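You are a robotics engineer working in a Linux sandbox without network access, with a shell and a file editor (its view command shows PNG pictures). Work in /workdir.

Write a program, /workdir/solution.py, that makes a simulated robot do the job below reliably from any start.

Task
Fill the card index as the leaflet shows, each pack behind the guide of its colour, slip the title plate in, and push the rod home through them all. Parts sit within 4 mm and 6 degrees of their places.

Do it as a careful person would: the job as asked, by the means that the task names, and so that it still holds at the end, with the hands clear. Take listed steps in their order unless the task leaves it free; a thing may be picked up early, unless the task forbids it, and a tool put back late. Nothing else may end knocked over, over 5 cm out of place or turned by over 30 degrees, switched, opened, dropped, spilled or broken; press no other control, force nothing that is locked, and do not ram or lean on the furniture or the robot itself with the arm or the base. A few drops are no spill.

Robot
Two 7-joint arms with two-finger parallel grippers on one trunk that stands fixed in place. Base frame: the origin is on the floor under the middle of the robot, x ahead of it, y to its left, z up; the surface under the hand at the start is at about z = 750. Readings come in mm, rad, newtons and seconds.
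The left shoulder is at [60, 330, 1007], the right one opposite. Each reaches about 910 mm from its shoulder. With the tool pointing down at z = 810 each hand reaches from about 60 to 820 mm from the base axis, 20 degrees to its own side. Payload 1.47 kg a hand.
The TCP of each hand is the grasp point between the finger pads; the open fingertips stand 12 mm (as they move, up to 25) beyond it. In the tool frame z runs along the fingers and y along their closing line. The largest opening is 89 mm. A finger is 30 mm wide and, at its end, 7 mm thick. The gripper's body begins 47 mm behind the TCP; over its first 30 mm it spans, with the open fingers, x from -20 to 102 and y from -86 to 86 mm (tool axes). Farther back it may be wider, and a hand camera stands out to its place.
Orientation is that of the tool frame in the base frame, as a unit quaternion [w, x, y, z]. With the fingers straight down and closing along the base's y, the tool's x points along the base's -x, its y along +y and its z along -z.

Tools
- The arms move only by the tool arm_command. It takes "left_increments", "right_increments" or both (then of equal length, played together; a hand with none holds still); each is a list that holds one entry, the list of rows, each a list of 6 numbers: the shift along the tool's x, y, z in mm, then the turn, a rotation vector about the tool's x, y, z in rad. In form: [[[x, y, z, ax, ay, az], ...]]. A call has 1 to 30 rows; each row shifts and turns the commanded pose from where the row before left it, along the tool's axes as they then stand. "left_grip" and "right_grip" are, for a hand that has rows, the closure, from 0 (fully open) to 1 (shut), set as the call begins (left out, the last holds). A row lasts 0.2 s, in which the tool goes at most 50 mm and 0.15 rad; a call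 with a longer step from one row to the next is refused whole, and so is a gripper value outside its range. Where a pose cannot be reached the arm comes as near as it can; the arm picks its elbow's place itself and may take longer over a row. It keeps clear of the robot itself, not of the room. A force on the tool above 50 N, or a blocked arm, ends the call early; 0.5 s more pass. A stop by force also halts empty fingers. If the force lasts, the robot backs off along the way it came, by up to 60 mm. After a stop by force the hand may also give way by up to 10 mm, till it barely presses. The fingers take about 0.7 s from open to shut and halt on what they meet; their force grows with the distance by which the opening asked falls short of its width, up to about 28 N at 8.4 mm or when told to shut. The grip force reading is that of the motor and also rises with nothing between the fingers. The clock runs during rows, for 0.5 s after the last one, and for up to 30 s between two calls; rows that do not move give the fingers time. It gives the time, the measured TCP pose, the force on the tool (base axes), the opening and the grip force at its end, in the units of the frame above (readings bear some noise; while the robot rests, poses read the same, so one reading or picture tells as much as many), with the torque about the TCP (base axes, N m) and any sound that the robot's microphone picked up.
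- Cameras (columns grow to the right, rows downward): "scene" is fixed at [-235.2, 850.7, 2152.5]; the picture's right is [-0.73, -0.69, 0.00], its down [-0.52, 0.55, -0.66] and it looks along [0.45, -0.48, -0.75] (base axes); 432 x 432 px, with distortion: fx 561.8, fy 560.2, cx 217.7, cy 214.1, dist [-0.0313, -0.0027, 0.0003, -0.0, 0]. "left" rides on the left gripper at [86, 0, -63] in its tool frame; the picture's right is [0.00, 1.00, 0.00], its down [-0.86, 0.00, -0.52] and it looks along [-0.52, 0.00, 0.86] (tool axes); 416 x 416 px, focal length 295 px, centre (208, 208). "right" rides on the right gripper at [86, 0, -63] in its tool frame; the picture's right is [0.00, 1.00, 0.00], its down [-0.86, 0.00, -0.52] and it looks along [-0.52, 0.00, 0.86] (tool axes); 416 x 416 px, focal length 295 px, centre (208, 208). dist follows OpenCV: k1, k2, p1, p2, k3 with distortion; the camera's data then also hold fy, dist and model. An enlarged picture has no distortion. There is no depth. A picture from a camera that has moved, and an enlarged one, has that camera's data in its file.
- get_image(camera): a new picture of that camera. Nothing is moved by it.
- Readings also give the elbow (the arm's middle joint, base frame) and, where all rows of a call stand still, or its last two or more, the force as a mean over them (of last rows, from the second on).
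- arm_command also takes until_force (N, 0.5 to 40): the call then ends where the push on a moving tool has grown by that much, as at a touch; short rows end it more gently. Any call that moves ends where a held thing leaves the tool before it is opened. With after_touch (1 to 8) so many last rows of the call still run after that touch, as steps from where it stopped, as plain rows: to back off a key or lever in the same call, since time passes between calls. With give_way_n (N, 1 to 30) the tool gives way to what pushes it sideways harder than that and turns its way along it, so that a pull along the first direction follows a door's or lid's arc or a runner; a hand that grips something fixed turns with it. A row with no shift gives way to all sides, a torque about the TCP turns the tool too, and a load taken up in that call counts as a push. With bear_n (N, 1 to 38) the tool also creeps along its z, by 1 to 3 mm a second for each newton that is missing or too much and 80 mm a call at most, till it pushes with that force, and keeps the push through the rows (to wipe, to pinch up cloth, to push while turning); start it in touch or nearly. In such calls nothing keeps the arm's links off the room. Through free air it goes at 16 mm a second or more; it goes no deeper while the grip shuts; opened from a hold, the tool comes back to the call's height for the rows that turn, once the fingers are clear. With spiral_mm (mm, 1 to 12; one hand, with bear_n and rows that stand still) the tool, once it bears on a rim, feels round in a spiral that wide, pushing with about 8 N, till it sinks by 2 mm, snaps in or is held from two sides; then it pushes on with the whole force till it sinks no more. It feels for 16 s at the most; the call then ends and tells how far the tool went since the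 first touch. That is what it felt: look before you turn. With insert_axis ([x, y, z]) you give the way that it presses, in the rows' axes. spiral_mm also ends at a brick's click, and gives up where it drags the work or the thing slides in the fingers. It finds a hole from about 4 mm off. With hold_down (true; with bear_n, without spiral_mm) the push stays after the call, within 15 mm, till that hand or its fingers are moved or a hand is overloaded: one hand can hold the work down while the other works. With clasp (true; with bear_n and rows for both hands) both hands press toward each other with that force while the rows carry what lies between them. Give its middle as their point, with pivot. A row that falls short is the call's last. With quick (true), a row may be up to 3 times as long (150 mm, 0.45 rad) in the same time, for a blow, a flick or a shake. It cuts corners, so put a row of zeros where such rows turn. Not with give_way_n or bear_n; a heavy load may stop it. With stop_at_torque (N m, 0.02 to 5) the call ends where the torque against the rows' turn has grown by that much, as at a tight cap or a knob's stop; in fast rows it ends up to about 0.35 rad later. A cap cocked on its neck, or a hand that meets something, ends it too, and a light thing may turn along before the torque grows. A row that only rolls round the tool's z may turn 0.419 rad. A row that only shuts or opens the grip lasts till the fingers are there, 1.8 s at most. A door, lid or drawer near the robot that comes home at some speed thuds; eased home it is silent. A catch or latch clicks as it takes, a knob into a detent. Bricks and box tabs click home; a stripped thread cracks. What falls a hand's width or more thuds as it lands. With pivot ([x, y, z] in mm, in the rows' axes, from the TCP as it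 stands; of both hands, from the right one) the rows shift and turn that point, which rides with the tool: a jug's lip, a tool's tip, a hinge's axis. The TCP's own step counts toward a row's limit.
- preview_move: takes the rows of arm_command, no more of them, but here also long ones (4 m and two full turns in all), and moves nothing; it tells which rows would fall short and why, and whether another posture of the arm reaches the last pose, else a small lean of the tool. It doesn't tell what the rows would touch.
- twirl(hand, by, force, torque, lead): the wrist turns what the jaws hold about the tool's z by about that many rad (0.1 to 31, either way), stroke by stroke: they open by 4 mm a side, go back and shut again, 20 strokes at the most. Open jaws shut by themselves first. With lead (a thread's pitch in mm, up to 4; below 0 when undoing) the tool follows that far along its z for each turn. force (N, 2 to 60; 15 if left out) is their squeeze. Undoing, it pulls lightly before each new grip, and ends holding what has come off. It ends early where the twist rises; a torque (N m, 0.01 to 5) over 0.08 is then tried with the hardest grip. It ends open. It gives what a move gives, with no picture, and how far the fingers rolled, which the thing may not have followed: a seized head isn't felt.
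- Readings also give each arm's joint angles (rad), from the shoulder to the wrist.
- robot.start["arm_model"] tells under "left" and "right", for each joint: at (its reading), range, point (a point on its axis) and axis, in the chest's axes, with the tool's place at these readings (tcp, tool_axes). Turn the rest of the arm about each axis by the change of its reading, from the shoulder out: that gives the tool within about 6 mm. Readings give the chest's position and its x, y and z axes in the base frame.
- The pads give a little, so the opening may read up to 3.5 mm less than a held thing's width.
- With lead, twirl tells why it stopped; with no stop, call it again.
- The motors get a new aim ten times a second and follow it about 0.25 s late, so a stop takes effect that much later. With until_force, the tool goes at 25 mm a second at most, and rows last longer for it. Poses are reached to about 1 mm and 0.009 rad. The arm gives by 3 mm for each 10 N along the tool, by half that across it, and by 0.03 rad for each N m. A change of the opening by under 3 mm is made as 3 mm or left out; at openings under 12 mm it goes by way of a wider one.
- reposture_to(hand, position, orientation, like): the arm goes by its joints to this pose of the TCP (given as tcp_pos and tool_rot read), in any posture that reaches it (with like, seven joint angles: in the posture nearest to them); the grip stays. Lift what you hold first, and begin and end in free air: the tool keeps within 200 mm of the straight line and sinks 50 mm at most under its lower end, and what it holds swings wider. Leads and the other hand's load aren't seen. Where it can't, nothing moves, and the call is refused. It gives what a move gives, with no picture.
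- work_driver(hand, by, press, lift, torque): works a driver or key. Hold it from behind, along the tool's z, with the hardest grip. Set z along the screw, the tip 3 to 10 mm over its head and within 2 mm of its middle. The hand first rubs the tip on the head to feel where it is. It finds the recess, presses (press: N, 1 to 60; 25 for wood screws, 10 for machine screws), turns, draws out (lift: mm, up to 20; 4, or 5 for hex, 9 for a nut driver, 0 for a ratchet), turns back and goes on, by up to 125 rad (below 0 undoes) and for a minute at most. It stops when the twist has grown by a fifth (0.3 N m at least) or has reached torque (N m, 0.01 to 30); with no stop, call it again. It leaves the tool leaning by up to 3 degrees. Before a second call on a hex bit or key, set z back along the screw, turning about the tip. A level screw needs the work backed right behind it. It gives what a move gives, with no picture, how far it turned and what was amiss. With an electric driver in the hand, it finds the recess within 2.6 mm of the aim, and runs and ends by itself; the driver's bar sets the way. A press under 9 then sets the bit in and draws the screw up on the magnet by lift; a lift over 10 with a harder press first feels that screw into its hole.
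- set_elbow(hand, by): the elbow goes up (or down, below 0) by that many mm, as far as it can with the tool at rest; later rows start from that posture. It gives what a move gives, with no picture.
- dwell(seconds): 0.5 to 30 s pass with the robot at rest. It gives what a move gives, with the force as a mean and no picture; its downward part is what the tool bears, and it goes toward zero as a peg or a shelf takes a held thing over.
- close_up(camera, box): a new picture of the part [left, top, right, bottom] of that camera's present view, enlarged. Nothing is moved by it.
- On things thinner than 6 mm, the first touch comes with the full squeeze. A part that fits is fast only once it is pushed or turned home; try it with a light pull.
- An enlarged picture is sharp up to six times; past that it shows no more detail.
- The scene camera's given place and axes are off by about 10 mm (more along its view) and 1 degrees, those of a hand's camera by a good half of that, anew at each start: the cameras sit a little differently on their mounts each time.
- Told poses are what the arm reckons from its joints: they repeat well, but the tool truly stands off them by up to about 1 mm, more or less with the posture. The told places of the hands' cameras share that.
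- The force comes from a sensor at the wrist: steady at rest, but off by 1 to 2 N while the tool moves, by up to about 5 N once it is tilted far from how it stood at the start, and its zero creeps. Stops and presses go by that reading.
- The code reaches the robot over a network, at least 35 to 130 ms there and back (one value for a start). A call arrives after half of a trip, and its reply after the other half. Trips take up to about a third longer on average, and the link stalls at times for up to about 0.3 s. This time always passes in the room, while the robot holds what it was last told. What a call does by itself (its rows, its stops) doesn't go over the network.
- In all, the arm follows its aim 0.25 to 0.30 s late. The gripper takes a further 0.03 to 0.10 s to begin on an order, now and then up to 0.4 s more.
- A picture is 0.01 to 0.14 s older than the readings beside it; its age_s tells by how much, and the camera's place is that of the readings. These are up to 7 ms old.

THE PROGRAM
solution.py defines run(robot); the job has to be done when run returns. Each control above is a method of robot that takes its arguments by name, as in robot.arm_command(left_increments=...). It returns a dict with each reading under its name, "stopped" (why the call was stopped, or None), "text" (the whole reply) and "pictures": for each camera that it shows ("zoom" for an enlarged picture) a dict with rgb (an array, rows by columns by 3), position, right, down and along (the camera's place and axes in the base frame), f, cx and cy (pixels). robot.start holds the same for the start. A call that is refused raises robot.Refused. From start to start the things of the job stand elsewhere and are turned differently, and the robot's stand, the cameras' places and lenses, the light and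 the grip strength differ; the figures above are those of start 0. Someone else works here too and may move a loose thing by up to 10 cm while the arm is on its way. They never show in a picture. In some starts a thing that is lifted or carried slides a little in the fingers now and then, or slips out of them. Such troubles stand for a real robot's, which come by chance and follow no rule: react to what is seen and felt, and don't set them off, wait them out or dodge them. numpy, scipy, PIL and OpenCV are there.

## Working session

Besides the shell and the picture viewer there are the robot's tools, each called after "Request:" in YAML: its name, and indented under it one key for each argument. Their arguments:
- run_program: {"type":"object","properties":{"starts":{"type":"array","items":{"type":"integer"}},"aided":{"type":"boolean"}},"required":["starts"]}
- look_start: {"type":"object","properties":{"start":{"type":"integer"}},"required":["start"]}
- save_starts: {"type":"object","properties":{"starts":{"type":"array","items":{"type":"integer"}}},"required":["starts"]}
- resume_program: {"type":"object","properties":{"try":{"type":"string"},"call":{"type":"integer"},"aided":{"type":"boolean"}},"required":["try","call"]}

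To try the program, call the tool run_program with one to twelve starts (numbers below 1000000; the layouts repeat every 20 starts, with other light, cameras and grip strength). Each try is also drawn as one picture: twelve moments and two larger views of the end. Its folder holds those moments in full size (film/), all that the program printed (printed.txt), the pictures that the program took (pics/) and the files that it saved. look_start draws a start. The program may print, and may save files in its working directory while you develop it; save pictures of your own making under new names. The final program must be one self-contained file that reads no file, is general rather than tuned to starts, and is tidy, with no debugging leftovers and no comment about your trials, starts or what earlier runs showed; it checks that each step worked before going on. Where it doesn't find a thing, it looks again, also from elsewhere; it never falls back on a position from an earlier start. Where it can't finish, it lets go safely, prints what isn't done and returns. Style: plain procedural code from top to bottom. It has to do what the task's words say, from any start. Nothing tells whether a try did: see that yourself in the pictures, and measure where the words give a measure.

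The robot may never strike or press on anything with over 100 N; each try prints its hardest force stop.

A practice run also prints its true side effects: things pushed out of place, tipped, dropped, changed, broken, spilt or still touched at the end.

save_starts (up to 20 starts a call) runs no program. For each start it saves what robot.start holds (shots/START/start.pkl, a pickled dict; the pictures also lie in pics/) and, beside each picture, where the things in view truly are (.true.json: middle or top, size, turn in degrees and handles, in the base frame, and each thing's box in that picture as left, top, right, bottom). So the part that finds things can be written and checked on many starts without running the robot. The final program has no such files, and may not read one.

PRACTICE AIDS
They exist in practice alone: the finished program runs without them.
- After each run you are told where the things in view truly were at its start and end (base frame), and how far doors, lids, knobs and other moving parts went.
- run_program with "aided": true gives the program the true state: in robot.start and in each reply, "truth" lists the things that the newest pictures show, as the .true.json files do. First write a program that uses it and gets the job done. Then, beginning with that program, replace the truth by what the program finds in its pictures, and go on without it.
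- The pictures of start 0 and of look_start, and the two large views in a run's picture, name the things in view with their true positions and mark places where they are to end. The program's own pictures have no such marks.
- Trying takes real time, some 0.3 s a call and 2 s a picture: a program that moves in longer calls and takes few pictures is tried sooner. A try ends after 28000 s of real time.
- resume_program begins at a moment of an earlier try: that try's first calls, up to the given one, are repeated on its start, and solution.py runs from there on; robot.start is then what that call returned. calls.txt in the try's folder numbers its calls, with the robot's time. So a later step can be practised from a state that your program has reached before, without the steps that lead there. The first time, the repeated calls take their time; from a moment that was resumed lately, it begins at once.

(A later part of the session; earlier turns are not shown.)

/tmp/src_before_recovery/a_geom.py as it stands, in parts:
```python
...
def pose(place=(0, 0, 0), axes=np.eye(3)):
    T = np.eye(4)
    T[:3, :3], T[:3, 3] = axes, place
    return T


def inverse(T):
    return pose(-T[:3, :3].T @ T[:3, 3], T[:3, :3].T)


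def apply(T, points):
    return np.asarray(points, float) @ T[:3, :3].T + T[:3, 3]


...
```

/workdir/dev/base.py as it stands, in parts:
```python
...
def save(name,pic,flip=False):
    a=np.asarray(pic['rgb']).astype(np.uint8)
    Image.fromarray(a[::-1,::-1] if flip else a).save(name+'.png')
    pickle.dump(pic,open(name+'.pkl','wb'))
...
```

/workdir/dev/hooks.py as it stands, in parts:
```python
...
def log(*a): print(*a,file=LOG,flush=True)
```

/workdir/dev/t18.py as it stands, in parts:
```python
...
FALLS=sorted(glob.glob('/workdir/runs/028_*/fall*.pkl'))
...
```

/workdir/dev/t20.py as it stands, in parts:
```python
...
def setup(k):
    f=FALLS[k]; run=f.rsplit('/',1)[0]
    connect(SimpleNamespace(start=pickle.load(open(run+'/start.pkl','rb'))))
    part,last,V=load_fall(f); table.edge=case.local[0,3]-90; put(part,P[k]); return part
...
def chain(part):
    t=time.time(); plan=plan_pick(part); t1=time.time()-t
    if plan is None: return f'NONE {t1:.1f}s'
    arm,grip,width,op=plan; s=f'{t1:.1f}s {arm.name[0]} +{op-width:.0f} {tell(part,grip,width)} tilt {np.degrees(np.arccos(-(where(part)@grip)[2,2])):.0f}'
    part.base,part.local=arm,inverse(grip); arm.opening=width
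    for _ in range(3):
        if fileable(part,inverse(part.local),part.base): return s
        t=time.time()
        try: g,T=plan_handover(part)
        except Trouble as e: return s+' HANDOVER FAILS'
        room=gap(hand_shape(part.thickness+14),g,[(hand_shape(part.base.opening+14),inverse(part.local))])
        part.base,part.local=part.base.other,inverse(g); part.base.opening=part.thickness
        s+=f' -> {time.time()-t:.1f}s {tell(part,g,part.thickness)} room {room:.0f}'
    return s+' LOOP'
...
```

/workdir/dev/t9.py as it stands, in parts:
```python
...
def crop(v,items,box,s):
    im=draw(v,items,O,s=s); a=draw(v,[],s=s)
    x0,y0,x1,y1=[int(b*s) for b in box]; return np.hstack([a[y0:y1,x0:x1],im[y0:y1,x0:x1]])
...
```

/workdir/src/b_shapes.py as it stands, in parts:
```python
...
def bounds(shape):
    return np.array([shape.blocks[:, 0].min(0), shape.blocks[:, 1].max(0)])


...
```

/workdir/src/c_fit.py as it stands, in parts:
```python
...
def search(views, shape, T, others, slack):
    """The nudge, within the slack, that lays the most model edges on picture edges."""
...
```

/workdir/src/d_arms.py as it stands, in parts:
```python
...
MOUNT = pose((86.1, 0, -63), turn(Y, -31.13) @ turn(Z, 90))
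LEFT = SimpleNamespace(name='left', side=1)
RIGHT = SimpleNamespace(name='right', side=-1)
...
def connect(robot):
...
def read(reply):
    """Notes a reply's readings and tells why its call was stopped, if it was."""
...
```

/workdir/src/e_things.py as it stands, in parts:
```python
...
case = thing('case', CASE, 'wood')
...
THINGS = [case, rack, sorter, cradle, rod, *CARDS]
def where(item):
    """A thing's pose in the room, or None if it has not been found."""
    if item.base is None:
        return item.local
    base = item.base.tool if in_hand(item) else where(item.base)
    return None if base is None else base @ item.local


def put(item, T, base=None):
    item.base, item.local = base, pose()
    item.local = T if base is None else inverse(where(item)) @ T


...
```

```bash
cd /workdir && sed -n '274,283p;303,312p;332,345p' runs/031_start213/log.txt | sed 's/  */ /g' | cut -c1-200; echo; grep -n -A8 "REC plan.*w77.5" runs/031_start21[567]/log.txt runs/030_*/log.txt | grep -E 'plan|glide|jaws|settle' | sed 's/  */ /g' | cut -c1-220 | head -50
```

```text
REC seek blue guide [ 665.56 -133.78 750.34 -89.1 0.16 -4.91] in case [157.56 184.53 0.17 -89.09 0.2 85.23] cpu 6
REC plan ('right', 'w77.5 at [38. 2. 39.] dir [-0. 1. -0.] cam [ 1. 0. -0.]', 89)
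 jaws 771.9 right 89 88.8 0.1 F [-0.1 -0.7 0.5]
 fit 128 blue guide r 0.83 d [-0.45 -0.26 0.27 -0.35 0.14 -0.07] at [ 665.13 -133.47 750.6 -89.45 0.09 -5.05]
 settle right 1.4 [0.51 0.11 0.54] 0.25 F [ 0. -0.6 0.4] w 88.8 j3 -0.002
 glide 780.5 right {'pace': 3, 'until_force': 4} miss [ 0.1 0.1 0.06 -0.09 0.07 0.22] F [-0.1 -0.7 0.4] w 88.8 False
 jaws 782.3 right 0 0.0 21.9 F [ 0.4 -5.7 14.6]
 jaws 784.3 right 88.8 88.4 0.0 F [ 0.2 -0.8 0.2]
TROUBLE 785.7 call 500 the fingers missed the blue guide
 jaws 786.7 left 89 88.8 0.0 F [-0.4 -0.2 0.1]
REC seek blue guide [ 668.91 -134.44 750.19 -89.41 0.05 -3.6 ] in case [170.27 180.03 0.14 -89.42 0.1 83.29] cpu 6
REC plan ('right', 'w77.5 at [38. 2. 39.] dir [ 0. 1. -0.] cam [-1. 0. -0.]', 89)
 jaws 840.3 right 89 88.4 0.0 F [-0.1 -1. 0.3]
 fit 145 blue guide r 0.81 d [-0.73 -0.62 0.42 0.06 0.1 -0.2 ] at [ 668.2 -133.98 750.81 -89.35 -0.15 -3.69]
 settle right 1.4 [-0. 0.22 0.71] 0.13 F [ 0.2 -0.9 0.2] w 88.4 j3 -0.007
 glide 848.9 right {'pace': 3, 'until_force': 4} miss [ 0.16 -0.23 -0.31 0.07 -0.06 0.09] F [-0.1 -0.8 0.5] w 88.4 False
 jaws 850.7 right 0 0.0 22.0 F [-0.2 -4.9 13.4]
 jaws 852.7 right 88.4 88.0 0.1 F [ 0. -1. 0.6]
TROUBLE 853.9 call 546 the fingers missed the blue guide
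 jaws 854.9 left 89 88.8 0.1 F [-0.3 -0.1 0.2]
REC seek blue guide [ 672.98 -125.65 751.18 -90.32 0.02 -2.54] in case [172.24 176.93 0.91 -90.27 0.08 81.38] cpu 6
REC plan ('right', 'w77.5 at [38. 2. 39.] dir [-0. 1. -0.] cam [ 1. 0. -0.]', 89)
 jaws 909.8 right 89 88.0 0.0 F [ 0. -0.7 0.4]
 fit 162 blue guide r 0.84 d [-0.1 0.2 -0.4 0.19 -0.02 0.04] at [ 672.86 -126.04 750.99 -90.13 0.06 -2.53]
 settle right 2.9 [-0.34 -0.32 0.5 ] 0.21 F [ 0. -0.7 0.3] w 88.0 j3 -0.003
 glide 920.0 right {'pace': 3, 'until_force': 4} miss [ 0.26 0.23 -0.1 0.12 -0.17 -0.01] F [-0.4 -1. -0.3] w 88.0 False
 STOP 922.0 stopped in row 2 (right hand): the held thing left the tool; the commanded pose is now the measured one
 jaws 922.0 right 0 30.0 2.5 F [ 0.2 -1. 3.6]
 jaws 923.6 right 88.0 88.0 0.1 F [-0.2 -0.7 0. ]
 glide 924.8 right {'pace': 8} miss [ 4.1 -0.38 -12.1 0.37 0.63 -0.01] F [-0.6 -0.8 -0.2] w 88.0 True
 SHORT right [ 716.2 -88.7 791.7 -179.76 -0.57 -2.52] goal [712.07 -88.92 779.6 179.87 0.06 -2.53] other [ 450.1 368.4 1100.4 -179.89 -9.87 0.11] ["right joints allow a turn about the tool's z of: [2.
TROUBLE 924.8 call 593 the right hand did not get there (out of reach)
 jaws 925.8 left 89 88.8 0.0 F [-0.6 -0.1 0.4]
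 glide 928.0 right {'pace': 25} miss [-2.04 0.16 43.78 0. 0.11 -0. ] F [-0.3 -1.2 0. ] w 88.0 True

runs/031_start215/log.txt:265:REC plan ('right', 'w77.5 at [-19. -2. 39.] dir [-0. -1. -0.] cam [ 1. -0. 0.]', np.float64(84.5))
runs/031_start215/log.txt-266- jaws 751.6 right 84.5 84.4 0.1 F [-0.1 -0.5 0.1]
runs/031_start215/log.txt-268- settle right 1.4 [ 0.1 -0.11 1.06] 0.54 F [-0.1 -0.4 0.3] w 84.4 j3 -0.005
runs/031_start215/log.txt-269- glide 760.4 right {'pace': 3, 'until_force': 4} miss [ 0.57 -0.05 -0.96 -0.13 0.31 0.36] F [-0.2 -0.8 1.8] w 84.8 False
runs/031_start215/log.txt-270- jaws 762.2 right 0 76.9 23.3 F [ 0.6 -0.2 5.3]
runs/031_start215/log.txt-272- jaws 779.5 left 16.4 16.7 0.1 F [ 0.3 0.1 -0.5]
runs/031_start216/log.txt:309:REC plan ('right', 'w77.5 at [38. 8. 39.] dir [-0.4 0.9 -0. ] cam [ 0.9 0.4 -0. ]', np.float64(84.5))
runs/031_start216/log.txt-310- jaws 874.1 right 84.5 84.7 0.0 F [ 0. 0.2 -0.9]
runs/031_start216/log.txt-312- settle right 6.3 [-0.45 -0.01 0.37] 0.4 F [-0.1 0. -0.7] w 84.7 j3 -0.016
runs/031_start216/log.txt-314- glide 886.4 right {'pace': 3, 'until_force': 4} miss [ 0.07 0.74 -6.58 0.06 0.07 -0.23] F [0.1 0.1 0.6] w 84.7 True
runs/031_start216/log.txt-316- jaws 888.7 left 89 88.9 0.1 F [-0.7 -0.4 0.6]
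runs/031_start216/log.txt-317- jaws 892.2 right 89 88.9 0.1 F [ 0.1 0.2 -1. ]
runs/031_start216/log.txt:361:REC plan ('right', 'w77.5 at [38. 8. 39.] dir [-0.4 0.9 -0. ] cam [ 0.9 0.4 -0. ]', np.float64(84.5))
runs/031_start216/log.txt-362- jaws 1003.7 right 84.5 84.7 0.1 F [ 0. 0.5 -1. ]
runs/031_start216/log.txt-364- settle right 2.2 [ 0.28 -0.38 -0.58] 0.26 F [ 0.2 0.6 -0.8] w 84.7 j3 0.028
runs/031_start216/log.txt-366- glide 1012.2 right {'pace': 3, 'until_force': 4} miss [ 1.34 -2.01 -4.94 0.21 0.22 -0.09] F [ 0.3 0.4 -0.4] w 84.7 True
runs/031_start217/log.txt:113:REC plan ('right', 'w77.5 at [-19. 8. 39.] dir [ 0. 1. -0.] cam [-1. 0. -0.]', 89)
runs/031_start217/log.txt-114- jaws 377.4 right 89 88.4 0.1 F [-0.1 0.3 0.9]
runs/031_start217/log.txt-116- settle right 4.5 [0.03 0.38 0.46] 0.27 F [-0.2 0.4 1. ] w 88.4 j3 0.042
runs/031_start217/log.txt-117- glide 388.7 right {'pace': 3, 'until_force': 4} miss [ 0.54 0.23 -0.03 -0.25 0.11 0.1 ] F [0. 0.3 1. ] w 88.4 False
runs/031_start217/log.txt-118- jaws 390.1 right 0 76.7 24.9 F [0. 0.2 1. ]
runs/031_start217/log.txt-120- jaws 407.4 left 16.4 17.2 0.0 F [ 0.3 -0.4 -0.2]
runs/031_start217/log.txt:294:REC plan ('right', 'w77.5 at [-38. -2. 39.] dir [-0. -1. -0.] cam [ 1. -0. 0.]', 89)
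runs/031_start217/log.txt-295- jaws 853.1 right 89 88.4 0.0 F [-0.1 0.5 0.4]
runs/031_start217/log.txt-297- settle right 1.2 [ 0.51 0.08 -0.37] 0.21 F [-0.3 0.5 0.3] w 88.4 j3 -0.094
runs/031_start217/log.txt-298- glide 861.2 right {'pace': 3, 'until_force': 4} miss [-0.08 0.52 -0.53 -0.1 -0.01 0.34] F [-0.1 0.7 0.3] w 88.4 False
runs/031_start217/log.txt-299- jaws 863.0 right 0 76.7 25.3 F [-0.9 0.2 6.1]
runs/031_start217/log.txt-301- jaws 881.6 left 16.4 16.9 0.1 F [ 0.9 -0.1 -0.2]
```

```bash
cd /workdir && grep -n -E '^ *(49[0-9]|50[01])\b' runs/031_start213/calls.txt | cut -c1-200; ls runs/031_start213 | grep -v -E '^f[0-9]' | tr '\n' ' '; grep -E 'REC seek .*guide' runs/031_start21[57]/log.txt | sed 's/  */ /g' | cut -c1-150;  sed -n '267p' runs/031_start215/log.txt; sed -n '296p' runs/031_start217/log.txt
```

```text
490:490 769.2 s reposture_to
491:491 770.9 s reposture_to
492:492 771.9 s arm_command
493:493 776.1 s arm_command
494:494 777.1 s dwell
495:495 777.2 s get_image
496:496 778.5 s arm_command
497:497 780.5 s arm_command
498:498 782.3 s arm_command
499:499 784.3 s arm_command
500:500 785.7 s arm_command
501:501 786.7 s arm_command
calls.txt cp134.pkl cp171.pkl cp207.pkl cp244.pkl cp283.pkl cp322.pkl cp361.pkl cp397.pkl cp46.pkl cp734.pkl cp99.pkl film film.png log.txt pics printed.txt s01_spot.jpg s02_spot.jpg s03_spot.jpg s04_spot.jpg s05_spot.jpg s06_spot.jpg s07_spot.jpg solution.py start.pkl views.pks runs/031_start215/log.txt:REC seek green guide [545.11 -60.52 790.22 0.14 15.44 -63.94] in case [ 99.93 125.59 40.13 0.19 15.43 25.82] cpu 6
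runs/031_start215/log.txt:REC seek green guide [614.79 -38.45 750.45 67.87 0.17 -17.69] in case [ 78.34 195.43 0.63 67.94 0.11 71.87] cpu 6
runs/031_start215/log.txt:REC seek green guide [635.43 -43.94 751.01 69.53 0.16 -20.26] in case [ 84.51 215.91 0.83 69.62 0.22 69.16] cpu 6
runs/031_start215/log.txt:REC seek green guide [677.52 -39.98 751.67 90.39 0.12 -19.8 ] in case [ 81.17 258.21 1.72 90.45 0.19 69.59] cpu 6
runs/031_start215/log.txt:REC seek green guide [734.51 -39.72 751.08 89.65 0.1 -21.13] in case [ 81.34 315.46 0.74 89.71 0.2 68.29] cpu 6
runs/031_start215/log.txt:REC seek pink guide [523.05 38.04 787. 0.83 -7.82 -89.52] in case [ 1.55 103.85 36.89 0.83 -7.8 -0.17] cpu 6
runs/031_start217/log.txt:REC seek orange guide [625.52 -83.35 777.73 -90.44 29.97 -91.66] in case [106.87 144.64 27.41 -90.5 30.03 -1.6 ] cpu 6
runs/031_start217/log.txt:REC seek green guide [582.75 -64.25 754.55 72.4 4.19 14.66] in case [ 88.23 100.8 4.84 72.38 4.18 104.44] cpu 7
runs/031_start217/log.txt:REC seek green guide [533.47 -63.79 750.48 72.08 0.02 27.03] in case [ 87.88 51.96 0.41 72.19 -0.05 116.8 ] cpu 6
runs/031_start217/log.txt:REC seek green guide [510.31 -76.12 751.28 90.31 0.12 47.33] in case [100.43 28.84 2.09 90.27 0.12 137.16] cpu 6
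runs/031_start217/log.txt:REC seek green guide [ 464.62 -131.89 749.76 89.26 0.24 77.76] in case [156.27 -17.32 0.3 89.28 0.25 167.53] cpu 6
runs/031_start217/log.txt:REC seek green guide [ 465.52 -188.62 751.08 90.39 0.03 80.38] in case [213.14 -16.43 1.59 90.43 0.03 170.2 ] cpu 6
  fit 137 green guide r 0.72 d [-0.29  0.12 -0.37  0.27  0.17 -0.06] at [734.38 -39.27 751.2   89.92   0.15 -20.96]
  fit 155 green guide r 0.73 d [-0.13  0.5  -0.89 -0.3   0.15 -0.13] at [ 464.62 -188.6   751.59   90.09    0.15   80.53]
```

View /workdir/runs/031_start213/f128.jpg

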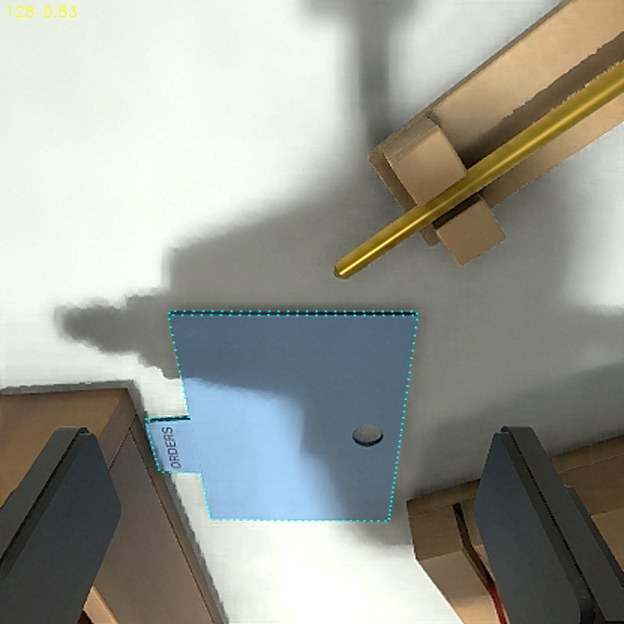

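```bash
cd /workdir && cat > solution.py <<'E'
import numpy as np
from PIL import Image
S=[0.0]*6
def run(robot):
    def p(t,r): print(t,r['right_tcp_pos'],r['right_grip_width'],r['right_gripper_force'],r['right_ft_force'],r['stopped'])
    p('s',robot.start); ims=[]
    def pic(): ims.append(robot.get_image(camera='right')['pictures']['right']['rgb'])
    pic()
    for w in (82,78,74,70):
        r=robot.arm_command(right_increments=[[S,S]],right_grip=1-(w+1)/90); p(w,r)
    pic()
    r=robot.arm_command(right_increments=[[S,S]],right_grip=1.0); p(0,r); pic()
    Image.fromarray(np.hstack(ims)).save('m.png')
E
```

```text
(no output)
```

Request:
resume_program:
  try: "031_start213"
  call: 497

```text
start 213: the program ran to its end; ended at 789 s after 8 calls; force stops 0; side effects: index guide blue is still touched; picture: runs/032_start213/film.png
truly, at the start (base frame, mm): index case middle [701.0, 67.0, 794.0], turned -54.0 degrees; index pack middle [553.0, 463.0, 795.0], turned 16.0 degrees; tab guide middle [643.0, -324.0, 805.0], turned 23.0 degrees; index pack middle [583.0, 359.0, 795.0], turned 16.0 degrees; tab guide middle [605.0, -236.0, 805.0], turned 23.0 degrees; index pack middle [533.0, 532.0, 795.0], turned 16.0 degrees; tab guide middle [655.0, -354.0, 805.0], turned 23.0 degrees; index pack middle [573.0, 394.0, 795.0], turned 16.0 degrees; tab guide middle [592.0, -207.0, 805.0], turned 23.0 degrees; index pack middle [543.0, 498.0, 795.0], turned 16.0 degrees; tab guide middle [630.0, -295.0, 805.0], turned 23.0 degrees; index pack middle [563.0, 428.0, 795.0], turned 16.0 degrees; tab guide middle [617.0, -265.0, 805.0], turned 23.0 degrees; back stop middle [809.0, 425.0, 785.0], turned 12.0 degrees; title plate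 middle [579.0, -177.0, 778.0], turned 23.0 degrees; brass rod middle [807.0, -212.0, 770.0], turned 33.0 degrees
truly, at the end (base frame, mm): index case middle [584.0, 26.0, 794.0], turned -89.0 degrees; index pack middle [553.0, 463.0, 795.0], turned 16.0 degrees; tab guide middle [643.0, -324.0, 805.0], turned 23.0 degrees; index pack middle [583.0, 359.0, 795.0], turned 16.0 degrees; tab guide middle [605.0, -236.0, 805.0], turned 23.0 degrees; index pack middle [570.0, 25.0, 795.0], turned -89.0 degrees; tab guide middle [671.0, -82.0, 751.0], turned -2.0 degrees; index pack middle [598.0, 26.0, 795.0], turned -89.0 degrees; tab guide middle [584.0, 26.0, 805.0], turned -89.0 degrees; index pack middle [627.0, 27.0, 795.0], turned -89.0 degrees; tab guide middle [613.0, 26.0, 805.0], turned -89.0 degrees; index pack middle [654.0, 27.0, 795.0], turned -89.0 degrees; tab guide middle [640.0, 27.0, 805.0], turned -89.0 degrees; back stop middle [674.0, 27.0, 793.0], turned -89.0 degrees; title plate middle [579.0, -177.0, 778.0], turned 23.0 degrees; brass rod middle [807.0, -212.0, 770.0], turned 33.0 degrees
s [706.0, -98.4, 763.6] 88.8 0.0 [-0.1, -0.7, 0.4] None
82 [706.6, -98.6, 765.0] 82.4 1.7 [1.1, -1.4, 2.8] None
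78 [706.3, -99.5, 766.5] 79.2 2.5 [0.5, -2.6, 4.0] None
74 [706.6, -97.6, 769.9] 75.2 0.0 [-0.6, -0.3, 1.5] stopped in row 1 (right hand): the held thing left the tool; the commanded pose is now the measured one
70 [707.7, -99.2, 771.1] 68.8 1.2 [-0.8, -1.6, 3.7] None
0 [709.3, -99.8, 776.2] 0.0 21.6 [-1.0, -3.0, 9.0] None
```

```bash
cd /workdir && cat > solution.py <<'E'
import numpy as np
from PIL import Image
S=[0.0]*6
def run(robot):
    def p(t,r): print(t,r['right_tcp_pos'],r['right_tool_rot'],r['right_grip_width'],r['right_gripper_force'],r['right_ft_force'],r['right_moment'],r['stopped'])
    p('s',robot.start); ims=[]
    def pic(): ims.append(robot.get_image(camera='right')['pictures']['right']['rgb'])
    r=robot.arm_command(right_increments=[[[0,0,1,0,0,0]]*3+[S,S]]); p('down',r)
    pic()
    r=robot.arm_command(right_increments=[[S,S]],right_grip=1.0); p(0,r); pic()
    r=robot.arm_command(right_increments=[[[0,0,-4,0,0,0]]*10+[S,S]]); p('up',r); pic()
    Image.fromarray(np.hstack(ims)).save('m.png')
E
```

```text
(no output)
```

Request:
resume_program:
  try: "031_start213"
  call: 497

```text
start 213: the program ran to its end; ended at 786 s after 6 calls; force stops 0; side effects: none; picture: runs/033_start213/film.png
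truly, at the start (base frame, mm): index case middle [701.0, 67.0, 794.0], turned -54.0 degrees; index pack middle [553.0, 463.0, 795.0], turned 16.0 degrees; tab guide middle [643.0, -324.0, 805.0], turned 23.0 degrees; index pack middle [583.0, 359.0, 795.0], turned 16.0 degrees; tab guide middle [605.0, -236.0, 805.0], turned 23.0 degrees; index pack middle [533.0, 532.0, 795.0], turned 16.0 degrees; tab guide middle [655.0, -354.0, 805.0], turned 23.0 degrees; index pack middle [573.0, 394.0, 795.0], turned 16.0 degrees; tab guide middle [592.0, -207.0, 805.0], turned 23.0 degrees; index pack middle [543.0, 498.0, 795.0], turned 16.0 degrees; tab guide middle [630.0, -295.0, 805.0], turned 23.0 degrees; index pack middle [563.0, 428.0, 795.0], turned 16.0 degrees; tab guide middle [617.0, -265.0, 805.0], turned 23.0 degrees; back stop middle [809.0, 425.0, 785.0], turned 12.0 degrees; title plate middle [579.0, -177.0, 778.0], turned 23.0 degrees; brass rod middle [807.0, -212.0, 770.0], turned 33.0 degrees
truly, at the end (base frame, mm): index case middle [583.0, 29.0, 794.0], turned -87.0 degrees; index pack middle [553.0, 463.0, 795.0], turned 16.0 degrees; tab guide middle [643.0, -324.0, 805.0], turned 23.0 degrees; index pack middle [583.0, 359.0, 795.0], turned 16.0 degrees; tab guide middle [605.0, -236.0, 805.0], turned 23.0 degrees; index pack middle [570.0, 28.0, 795.0], turned -88.0 degrees; tab guide middle [670.0, -76.0, 751.0], turned 0.0 degrees; index pack middle [598.0, 30.0, 795.0], turned -87.0 degrees; tab guide middle [584.0, 29.0, 805.0], turned -87.0 degrees; index pack middle [626.0, 31.0, 795.0], turned -87.0 degrees; tab guide middle [612.0, 31.0, 805.0], turned -88.0 degrees; index pack middle [654.0, 32.0, 795.0], turned -88.0 degrees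; tab guide middle [640.0, 32.0, 805.0], turned -88.0 degrees; back stop middle [674.0, 32.0, 793.0], turned -88.0 degrees; title plate middle [579.0, -177.0, 778.0], turned 23.0 degrees; brass rod middle [807.0, -212.0, 770.0], turned 33.0 degrees
s [706.0, -98.4, 763.6] [-0.004, 0.999, -0.046, 0.0] 88.8 0.0 [-0.1, -0.7, 0.4] [0.09, -0.02, 0.0] None
down [706.2, -98.3, 762.4] [-0.003, 0.999, -0.047, 0.0] 88.8 0.1 [-0.8, -1.0, 3.0] [-0.02, 0.04, -0.05] None
0 [712.1, -101.7, 776.3] [-0.004, 0.999, -0.048, 0.005] 0.0 22.1 [-0.2, -6.1, 18.3] [-0.03, 0.16, 0.07] None
up [706.0, -98.2, 783.5] [-0.004, 0.999, -0.046, -0.002] 0.0 23.5 [-0.3, -0.9, 0.3] [0.11, -0.04, 0.0] stopped in row 6 (right hand): the held thing left the tool; the commanded pose is now the measured one
```

```bash
cd /workdir && python3 -c "
from PIL import Image
a=Image.open('runs/032_start213/m.png'); b=Image.open('runs/033_start213/m.png')
im=Image.new('RGB',(a.width,a.height*2)); im.paste(a,(0,0)); im.paste(b,(0,a.height)); im.save('v/a.png')"
```

```text
(no output)
```

View /workdir/v/a.png

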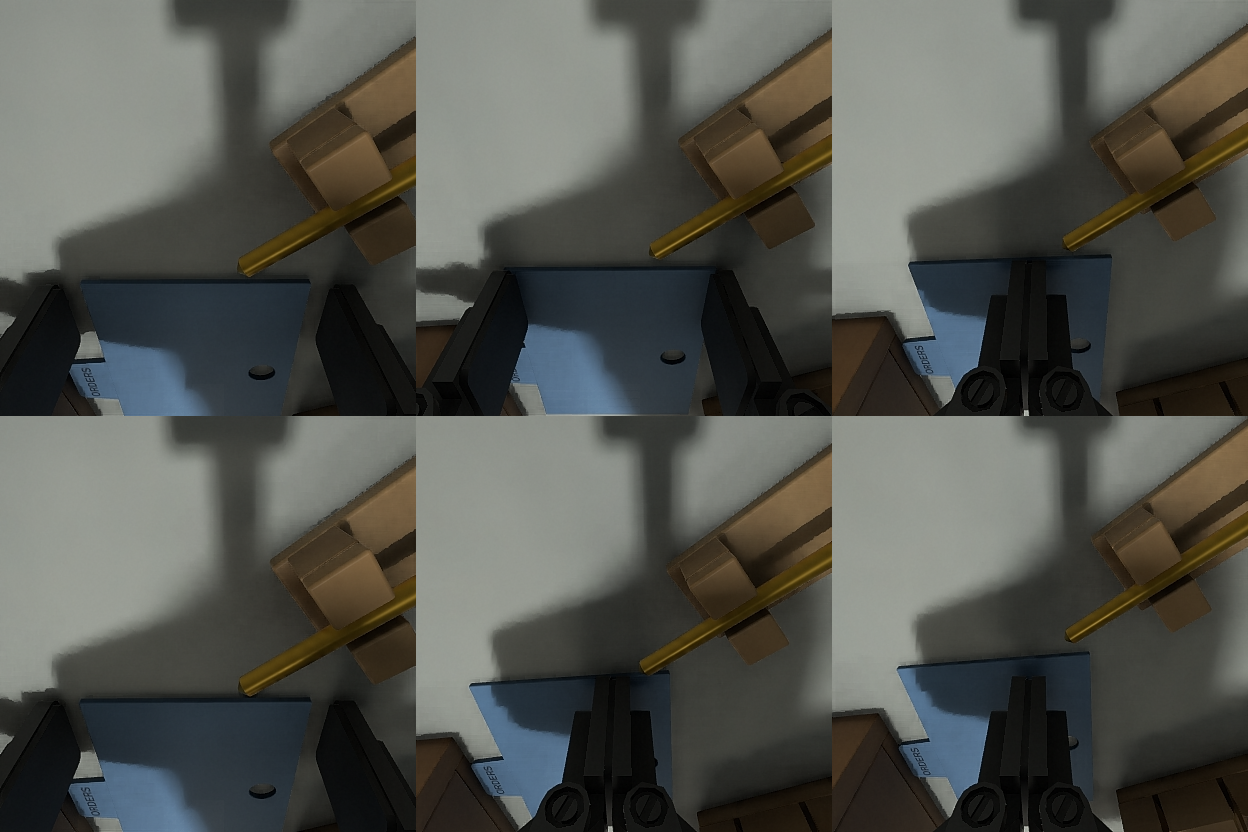

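```bash
cd /workdir && cat > solution.py <<'E'
import numpy as np
from PIL import Image
S=[0.0]*6
def run(robot):
    def p(t,r): print(t,r['right_tcp_pos'],r['right_tool_rot'],r['right_grip_width'],r['right_gripper_force'],r['right_ft_force'],r['right_moment'],r['stopped'])
    p('s',robot.start); ims=[]
    def pic(): ims.append(robot.get_image(camera='right')['pictures']['right']['rgb'])
    for k in range(3):
        r=robot.arm_command(right_increments=[[[0,0,1.5,0,0,0]]*2+[S,S]]); p('down',r)
    pic()
    r=robot.arm_command(right_increments=[[S,S]],right_grip=1-76/90); p(75,r); pic()
    r=robot.arm_command(right_increments=[[[0,0,-4,0,0,0]]*10+[S,S]]); p('up',r); pic()
    Image.fromarray(np.hstack(ims)).save('m.png')
E
```

```text
(no output)
```

Request:
resume_program:
  try: "031_start213"
  call: 497

```text
start 213: the program ran to its end; ended at 790 s after 8 calls; force stops 0; side effects: index guide blue is still touched; picture: runs/034_start213/film.png
truly, at the start (base frame, mm): index case middle [701.0, 67.0, 794.0], turned -54.0 degrees; index pack middle [553.0, 463.0, 795.0], turned 16.0 degrees; tab guide middle [643.0, -324.0, 805.0], turned 23.0 degrees; index pack middle [583.0, 359.0, 795.0], turned 16.0 degrees; tab guide middle [605.0, -236.0, 805.0], turned 23.0 degrees; index pack middle [533.0, 532.0, 795.0], turned 16.0 degrees; tab guide middle [655.0, -354.0, 805.0], turned 23.0 degrees; index pack middle [573.0, 394.0, 795.0], turned 16.0 degrees; tab guide middle [592.0, -207.0, 805.0], turned 23.0 degrees; index pack middle [543.0, 498.0, 795.0], turned 16.0 degrees; tab guide middle [630.0, -295.0, 805.0], turned 23.0 degrees; index pack middle [563.0, 428.0, 795.0], turned 16.0 degrees; tab guide middle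 [617.0, -265.0, 805.0], turned 23.0 degrees; back stop middle [809.0, 425.0, 785.0], turned 12.0 degrees; title plate middle [579.0, -177.0, 778.0], turned 23.0 degrees; brass rod middle [807.0, -212.0, 770.0], turned 33.0 degrees
truly, at the end (base frame, mm): index case middle [584.0, 24.0, 794.0], turned -90.0 degrees; index pack middle [553.0, 463.0, 795.0], turned 16.0 degrees; tab guide middle [643.0, -324.0, 805.0], turned 23.0 degrees; index pack middle [583.0, 359.0, 795.0], turned 16.0 degrees; tab guide middle [605.0, -236.0, 805.0], turned 23.0 degrees; index pack middle [571.0, 23.0, 795.0], turned -90.0 degrees; tab guide middle [667.0, -86.0, 780.0], turned -5.0 degrees; index pack middle [599.0, 25.0, 795.0], turned -90.0 degrees; tab guide middle [585.0, 24.0, 805.0], turned -90.0 degrees; index pack middle [627.0, 25.0, 795.0], turned -90.0 degrees; tab guide middle [613.0, 24.0, 805.0], turned -90.0 degrees; index pack middle [655.0, 25.0, 795.0], turned -90.0 degrees; tab guide middle [641.0, 24.0, 805.0], turned -90.0 degrees; back stop middle [675.0, 24.0, 793.0], turned -90.0 degrees; title plate middle [579.0, -177.0, 778.0], turned 23.0 degrees; brass rod middle [807.0, -212.0, 770.0], turned 33.0 degrees
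s [706.0, -98.4, 763.6] [-0.004, 0.999, -0.046, 0.0] 88.8 0.0 [-0.1, -0.7, 0.4] [0.09, -0.02, 0.0] None
down [706.2, -98.3, 762.4] [-0.003, 0.999, -0.047, 0.0] 88.8 0.1 [-1.2, -1.1, 2.8] [-0.01, -0.01, -0.05] None
down [706.4, -98.2, 762.2] [0.0, 0.999, -0.048, 0.001] 89.2 0.5 [-4.0, -1.8, 7.4] [-0.19, 0.06, -0.12] None
down [706.4, -98.2, 762.2] [0.0, 0.999, -0.049, 0.001] 89.2 0.6 [-5.8, -2.7, 10.7] [-0.19, 0.13, -0.13] None
75 [708.7, -99.3, 766.8] [0.0, 0.999, -0.046, 0.003] 76.8 16.4 [-1.9, -2.9, 14.3] [-0.26, 0.23, -0.07] None
up [705.9, -98.5, 794.9] [-0.004, 0.999, -0.045, 0.0] 76.8 15.9 [-0.2, -0.9, 0.5] [0.11, -0.03, -0.01] None
```

```bash
cd /workdir && python3 -c "
from PIL import Image
ims=[Image.open(f'shots/{n}/pics/000_scene.png').crop((90,110,400,380)) for n in (0,3,6,8,9,13,15,17)]
im=Image.new('RGB',(310*4,540))
for k,i in enumerate(ims): im.paste(i,(310*(k%4),270*(k//4)))
im.save('v/a.png')"; ls shots/0/pics; python3 -c "
import json
d=json.load(open('/workdir/shots/0/pics/000_scene.true.json')); print(set(t['name'] for t in (d if isinstance(d,list) else d['things'])))"
```

```text
000_left.json
000_left.png
000_left.true.json
000_right.json
000_right.png
000_right.true.json
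000_scene.json
000_scene.png
000_scene.true.json
{'index case', 'brass rod', 'title plate', 'index pack', 'back stop', 'tab guide'}
```

View /workdir/v/a.png

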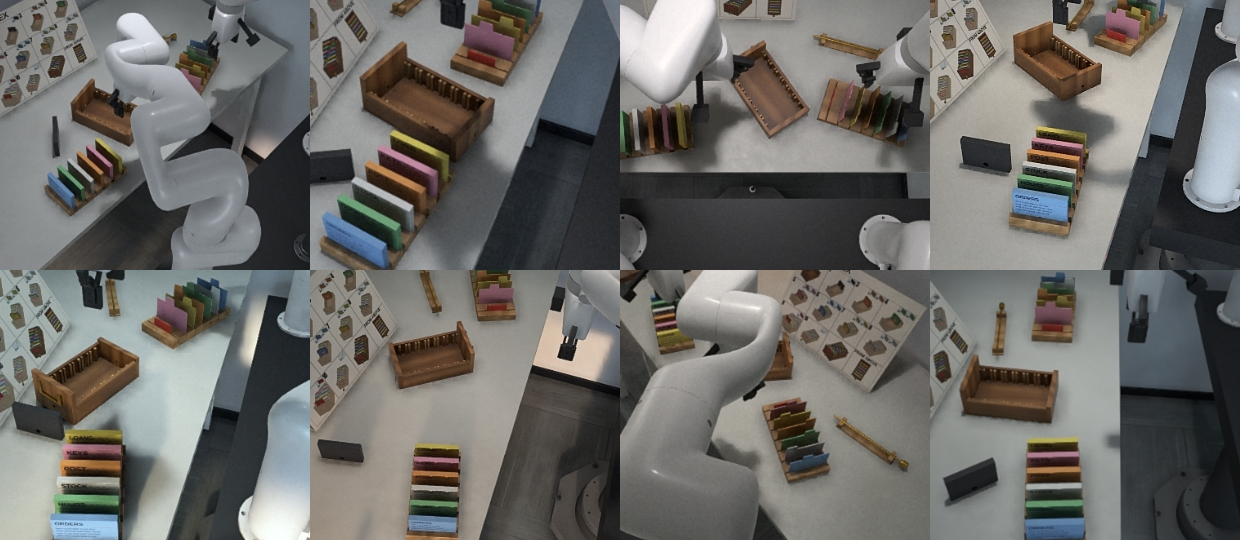

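```bash
cd /workdir && for r in 031_start216 031_start217; do grep -E '^(DROP |REC|TROUBLE)' runs/$r/log.txt | sed 's/  */ /g' | cut -c1-150 | tail -22 | head -16; echo; ls runs/$r/*spot.jpg | tr '\n' ' ' | sed 's/runs.031_start21..//g'; echo; done; cat dev/t18.py | head -40
```

```text
TROUBLE 556.1 call 338 the right hand did not get there (the held thing left the tool)
REC seek pink guide [488.56 -29.95 788.45 -49.17 -27. -60.35] in case [ 28.4 69.26 38.56 -49.15 -26.99 30.56] cpu 6
REC plan None
TROUBLE 626.2 call 376 the pink guide had to be drawn clear
REC seek pink guide [478.78 -9.97 789.78 -53.4 -26.71 -66.23] in case [ 8.58 59.15 39.89 -53.38 -26.71 24.69] cpu 6
REC plan None
TROUBLE 690.5 call 413 the pink guide had to be drawn clear
REC seek pink guide [475.5 -16.8 789.45 -53.64 -26.83 -63.95] in case [ 15.46 55.99 39.57 -53.62 -26.83 26.97] cpu 6
REC plan None
TROUBLE 757.3 call 450 the pink guide had to be drawn clear
REC seek pink guide [471.57 -25.94 789.52 -53.75 -27.03 -61.69] in case [ 24.67 52.2 39.64 -53.72 -27.02 29.22] cpu 6
REC plan None
TROUBLE 821.7 call 487 the pink guide had to be drawn clear
REC seek pink guide [457.64 -54.66 789.57 -53.48 -27.53 -56.43] in case [ 53.61 38.74 39.67 -53.46 -27.52 34.49] cpu 6
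REC plan ('right', 'w77.5 at [38. 8. 39.] dir [-0.4 0.9 -0. ] cam [ 0.9 0.4 -0. ]', np.float64(84.5))
TROUBLE 887.6 call 529 the fingers met something at the pink guide

s01_spot.jpg s02_spot.jpg s03_spot.jpg s04_spot.jpg s05_spot.jpg s06_spot.jpg s07_spot.jpg 
REC plan None
TROUBLE 805.1 call 499 the green guide had to be drawn clear
REC seek green guide [ 465.52 -188.62 751.08 90.39 0.03 80.38] in case [213.14 -16.43 1.59 90.43 0.03 170.2 ] cpu 6
REC plan ('right', 'w77.5 at [-38. -2. 39.] dir [-0. -1. -0.] cam [ 1. -0. 0.]', 89)
REC hand w2.4 at [22. 0. 82.] dir [-0. 0. -1.] cam [ 1. -0. -0.] [481.37 -33.23 958.77 45. 20. 180. ]
DROP title plate at [527.53 -34.7 869.6 0.01 -0.26 -59.33] in case [ 58.13 45.25 119.27 -0.06 -0.18 30.4 ]
TROUBLE 1424.5 call 925 the right hand did not get there (the held thing left the tool)
REC seek title plate [544.48 -92.83 750.43 -88.38 0.02 -14.74] in case [116.1 62.29 0.51 -88.41 -0.06 74.8 ] cpu 17
REC plan None
TROUBLE 1545.0 call 1012 there is no room to take the title plate
REC plan None
TROUBLE 1545.0 call 1012 there is no room to take the title plate
REC plan None
TROUBLE 1545.0 call 1012 there is no room to take the title plate
REC plan None
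TROUBLE 1545.0 call 1012 there is no room to take the title plate

s01_spot.jpg s02_spot.jpg s03_spot.jpg s04_spot.jpg s05_spot.jpg s06_spot.jpg s07_spot.jpg s08_spot.jpg s09_spot.jpg s10_spot.jpg s11_spot.jpg 
exec(open('/workdir/dev/lib.py').read())
FALLS=sorted(glob.glob('/workdir/runs/028_*/fall*.pkl'))
def load_fall(f):
    d=pickle.load(open(f,'rb')); by={t.name:t for t in THINGS}
    for k,(b,l) in d['things'].items(): by[k].base,by[k].local=by.get(b),l
    return by[d['name']],d['last'],[fat(v) for v in d['views']]
def tile(v,solids,others,text,c=None,half=100):
    im=draw(v,solids,others,text=''); s=im.shape[0]/416
    c=np.clip(project(v,apply(solids[0][1],bounds(solids[0][0]).mean(0)))[0],half,416-half)
    im=np.ascontiguousarray(im[int((c[1]-half)*s):,int((c[0]-half)*s):][:int(2*half*s),:int(2*half*s)])
    cv2.putText(im,text,(2,14),0,0.5,(255,0,0),2); return im
if __name__=='__main__':
    ims=[]
    for k,f in enumerate(FALLS):
        part,last,V=load_fall(f); t=time.time()
        ev=[clues(v,part) for v in V]; t1=time.time()
        C=candidates(ev,part,last); m=bounds(part.shape).mean(0)
        sc=appraise(ev,part.shape,np.array([T[:3,:3] for T in C]),np.array([apply(T,m) for T in C]),1.2)
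        T=C[sc.argmax()]; t2=time.time()
        T,q=fit(V,part.shape,T,spread(3,3,3,3,3,3),scenery(part))
        print(k,part.name,sc,round(q,2),apply(T,m).round(),f'{t1-t:.1f} {t2-t1:.1f}')
        ims.append(tile(V[1],[(part.shape,T)],scenery(part),f'{k} {part.name} {q:.2f}'))
    sheet(ims,6)
```

```bash
cd /workdir && python3 -c "
from PIL import Image
ims=[Image.open(f'runs/{r}') for r in ('031_start216/s02_spot.jpg','031_start216/s06_spot.jpg','031_start217/s11_spot.jpg')]
im=Image.new('RGB',(416*4,416*3))
for k,i in enumerate(ims): im.paste(i,(0,416*k))
im.resize((1400,1050)).save('v/a.png')"; cat dev/t20.py | tail -1 >/dev/null
```

```text
(no output)
```

View /workdir/v/a.png

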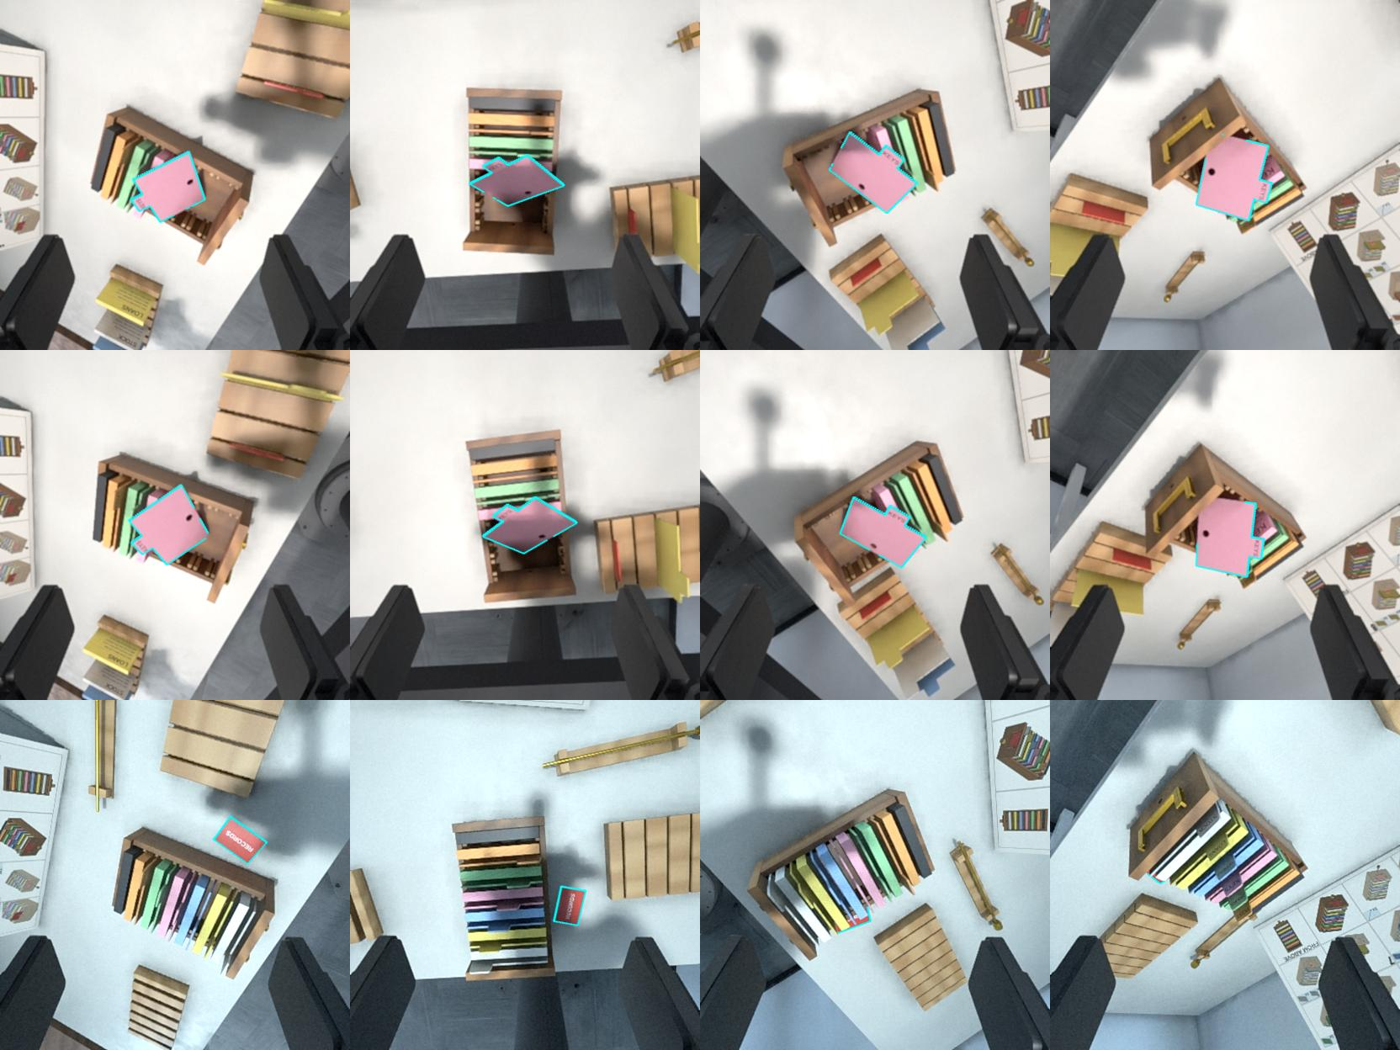

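```bash
cd /workdir && for r in runs/0[12]*_* runs/03[01]_*; do [ -f $r/log.txt ] || continue; awk -v r=$(basename $r) '/^==/{s=$2" "$3} /jaws.* 0 /{t0=$2; w=$5} /^DROP /{inj=1} /STOP.*left the tool/{ if(!inj && !(done[s]++)) {printf "%s %s dt=%.1f ", r, s, $2-t0; getline; print substr($0,1,120)} } /^==/{inj=0}' $r/log.txt; done | sed 's/  */ /g' | cut -c1-200; ls runs | wc -l
```

```text
021_start60 orange guide dt=1.5 glide 260.6 right {'pace': 8} miss [0.01 0.01 0.01 0.15 0.1 0.32] F [-0.1 0.4 -0.1] w 0.0 True
023_start60 orange guide dt=1.8 glide 249.9 right {'pace': 8} miss [ 0.17 -0.03 -0.08 0.01 -0.08 -0.06] F [-0.4 0.1 -0.1] w 0.0 True
024_start73 blue pack dt=1.9 glide 534.2 left {'pace': 8} miss [ 0.17 0. -0.13 -0.05 -0.01 -0.06] F [0.4 0.7 0. ] w 0.0 True
024_start73 yellow guide dt=1.7 glide 729.6 right {'pace': 8} miss [ 0.22 0.12 -0.4 -0.06 -0.09 -0.13] F [0.3 0.5 0.5] w 0.0 True
024_start79 pink guide dt=1.5 glide 559.3 right {'pace': 8} miss [ 0.21 -0.1 -0.21 -0.4 -0.14 0.15] F [-0.4 0.3 0.3] w 0.0 True
024_start79 title plate dt=6.0 glide 1007.2 right {'pace': 28} miss [ 0.1 0.39 0.07 0.08 0.08 -0.14] F [0. 0.1 0.2] w 0.0 True
027_start106 turn_case call dt=5.6 glide 112.5 left {'pace': 20} miss [-48.59 -33.76 -70.4 0.12 0.12 66.96] F [ 0.2 -0.1 -0.3] w 0.0 True
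027_start106 orange pack dt=1.4 glide 242.1 left {'pace': 8} miss [ 0.34 -0.11 0.41 -0. 0.03 -0.26] F [-0.2 -0.5 -0.4] w 0.0 True
027_start92 orange pack dt=22.2 glide 216.4 left {'pace': 2, 'until_force': 5} miss [ 3.83 0.68 -15.08 0.21 -3.5 -0.14] F [-0.4 0.4 0. ] w 0
028_start202 turn_case call dt=4.0 glide 144.6 left {'pace': 28} miss [-241.94 -35.22 -80.07 15.82 -0. -48.31] F [-0.2 0. -0.1] w 0.0 True
030_start209 orange guide dt=2.8 glide 246.0 right {'pace': 28} miss [217.29 148.27 7.44 0.17 0. -61.77] F [-0.1 -0.1 -0.2] w 0.0 True
030_start209 green guide dt=3.2 glide 429.7 right {'pace': 28} miss [237.01 138.83 0.15 -0.25 0.25 -58.14] F [-0.1 0.1 0. ] w 0.0 True
030_start209 blue pack dt=5.5 glide 738.9 left {'pace': 28} miss [-92.52 31.46 0.2 0.16 -0.33 -23.56] F [0.2 0. 0.3] w 0.0 True
030_start210 back stop dt=2.8 glide 145.1 left {'pace': 28} miss [-247.83 -69.65 -69.1 22.18 -0.07 -67.65] F [-0.1 0.5 0.5] w 0.0 True
031_start214 pink pack dt=2.7 glide 472.6 left {'pace': 28} miss [-257.22 105.57 9.86 0.17 0.17 -63.59] F [-0.8 0.4 -0.5] w 0.0 True
79
```

```bash
cd /workdir && cat > dev/t21.py <<'E'
exec(open('/workdir/dev/t20.py').read().split("if __name__")[0])
import re
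def _named(): return {t.name:t for t in THINGS+[LEFT,RIGHT]}
class _U(pickle.Unpickler):
    def persistent_load(s,k): return MOUNT if k=='MOUNT' else _named()[k]
def from_pv(v): return pose(v[:3],Rotation.from_euler('xyz',v[3:],degrees=True).as_matrix())
def logged_falls(pattern):
    out=[]
    for r in sorted(glob.glob(pattern)):
        if not glob.glob(r+'/log.txt'): continue
        cp=None
        for l in open(r+'/log.txt'):
            if l.startswith('=='): cp=int(re.search(r'call (\d+)',l).group(1))
            m=re.match(r'REC seek (.*?) \[(.*?)\] in case \[(.*?)\]',l)
            if m and glob.glob(f'{r}/cp{cp}.pkl'): out.append((r,cp,m.group(1),*[from_pv(np.array(m.group(k).split(),float)) for k in (2,3)]))
    return out
LOGGED=logged_falls('/workdir/runs/0[23]*_*')
def setup2(k):
    if k<len(FALLS): return setup(k)
    r,cp,name,T,C=LOGGED[k-len(FALLS)]
    connect(SimpleNamespace(start=pickle.load(open(r+'/start.pkl','rb'))))
    d=_U(open(f'{r}/cp{cp}.pkl','rb')).load(); vars(table).update(d['table'])
    for n,v in d['all'].items(): vars(_named()[n]).update(v)
    case.local=T@inverse(C); part=_named()[name]; put(part,T); part.tries=1; return part
N=len(FALLS)+len(LOGGED)
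def one(k):
    part=setup2(k); T=where(part); c=apply(inverse(case.local)@T,bounds(part.shape).mean(0)).round()
    s=chain(part)
    if s.startswith('NONE') and 'plan_drag' in globals():
        t=time.time(); d=plan_drag(part); s+=f' drag {time.time()-t:.1f}s '+(f'{d[0].name} {(d[2]-d[1])[:2,3].round()} lean {d[1][:3,2].round(1)}' if d else 'NO WAY')
    return f'{k} {part.name} {c} n_z {T[2,1]:.1f} | {s}'
if __name__=='__main__':
    from multiprocessing import Pool
    for s in Pool(6).imap(one,[int(a) for a in sys.argv[1:]] or range(N)): print(s,flush=True)
E
nproc; sed -i "s/    part.base,part.local=arm,inverse(grip); arm.opening=width/    part.base,part.local=arm,inverse(grip); arm.opening=width/" dev/t20.py; OMP_NUM_THREADS=1 OPENBLAS_NUM_THREADS=1 python3 dev/t21.py > /tmp/base.txt 2>&1; grep -c . /tmp/base.txt; grep -E 'NONE|FAILS|LOOP' /tmp/base.txt | sed 's/  */ /g' | cut -c1-140
```

```text
2
8
```

```bash
cd /workdir && cat /tmp/base.txt | cut -c1-200
```

```text
Traceback (most recent call last):
  File "/workdir/dev/t21.py", line 1, in <module>
    exec(open('/workdir/dev/t20.py').read().split("if __name__")[0])
    ~~~~^^^^^^^^^^^^^^^^^^^^^^^^^^^^^^^^^^^^^^^^^^^^^^^^^^^^^^^^^^^^
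  File "<string>", line 1
    exec(open('/workdir/dev/t18.py').read().split("
                                                  ^
SyntaxError: unterminated string literal (detected at line 1)
```

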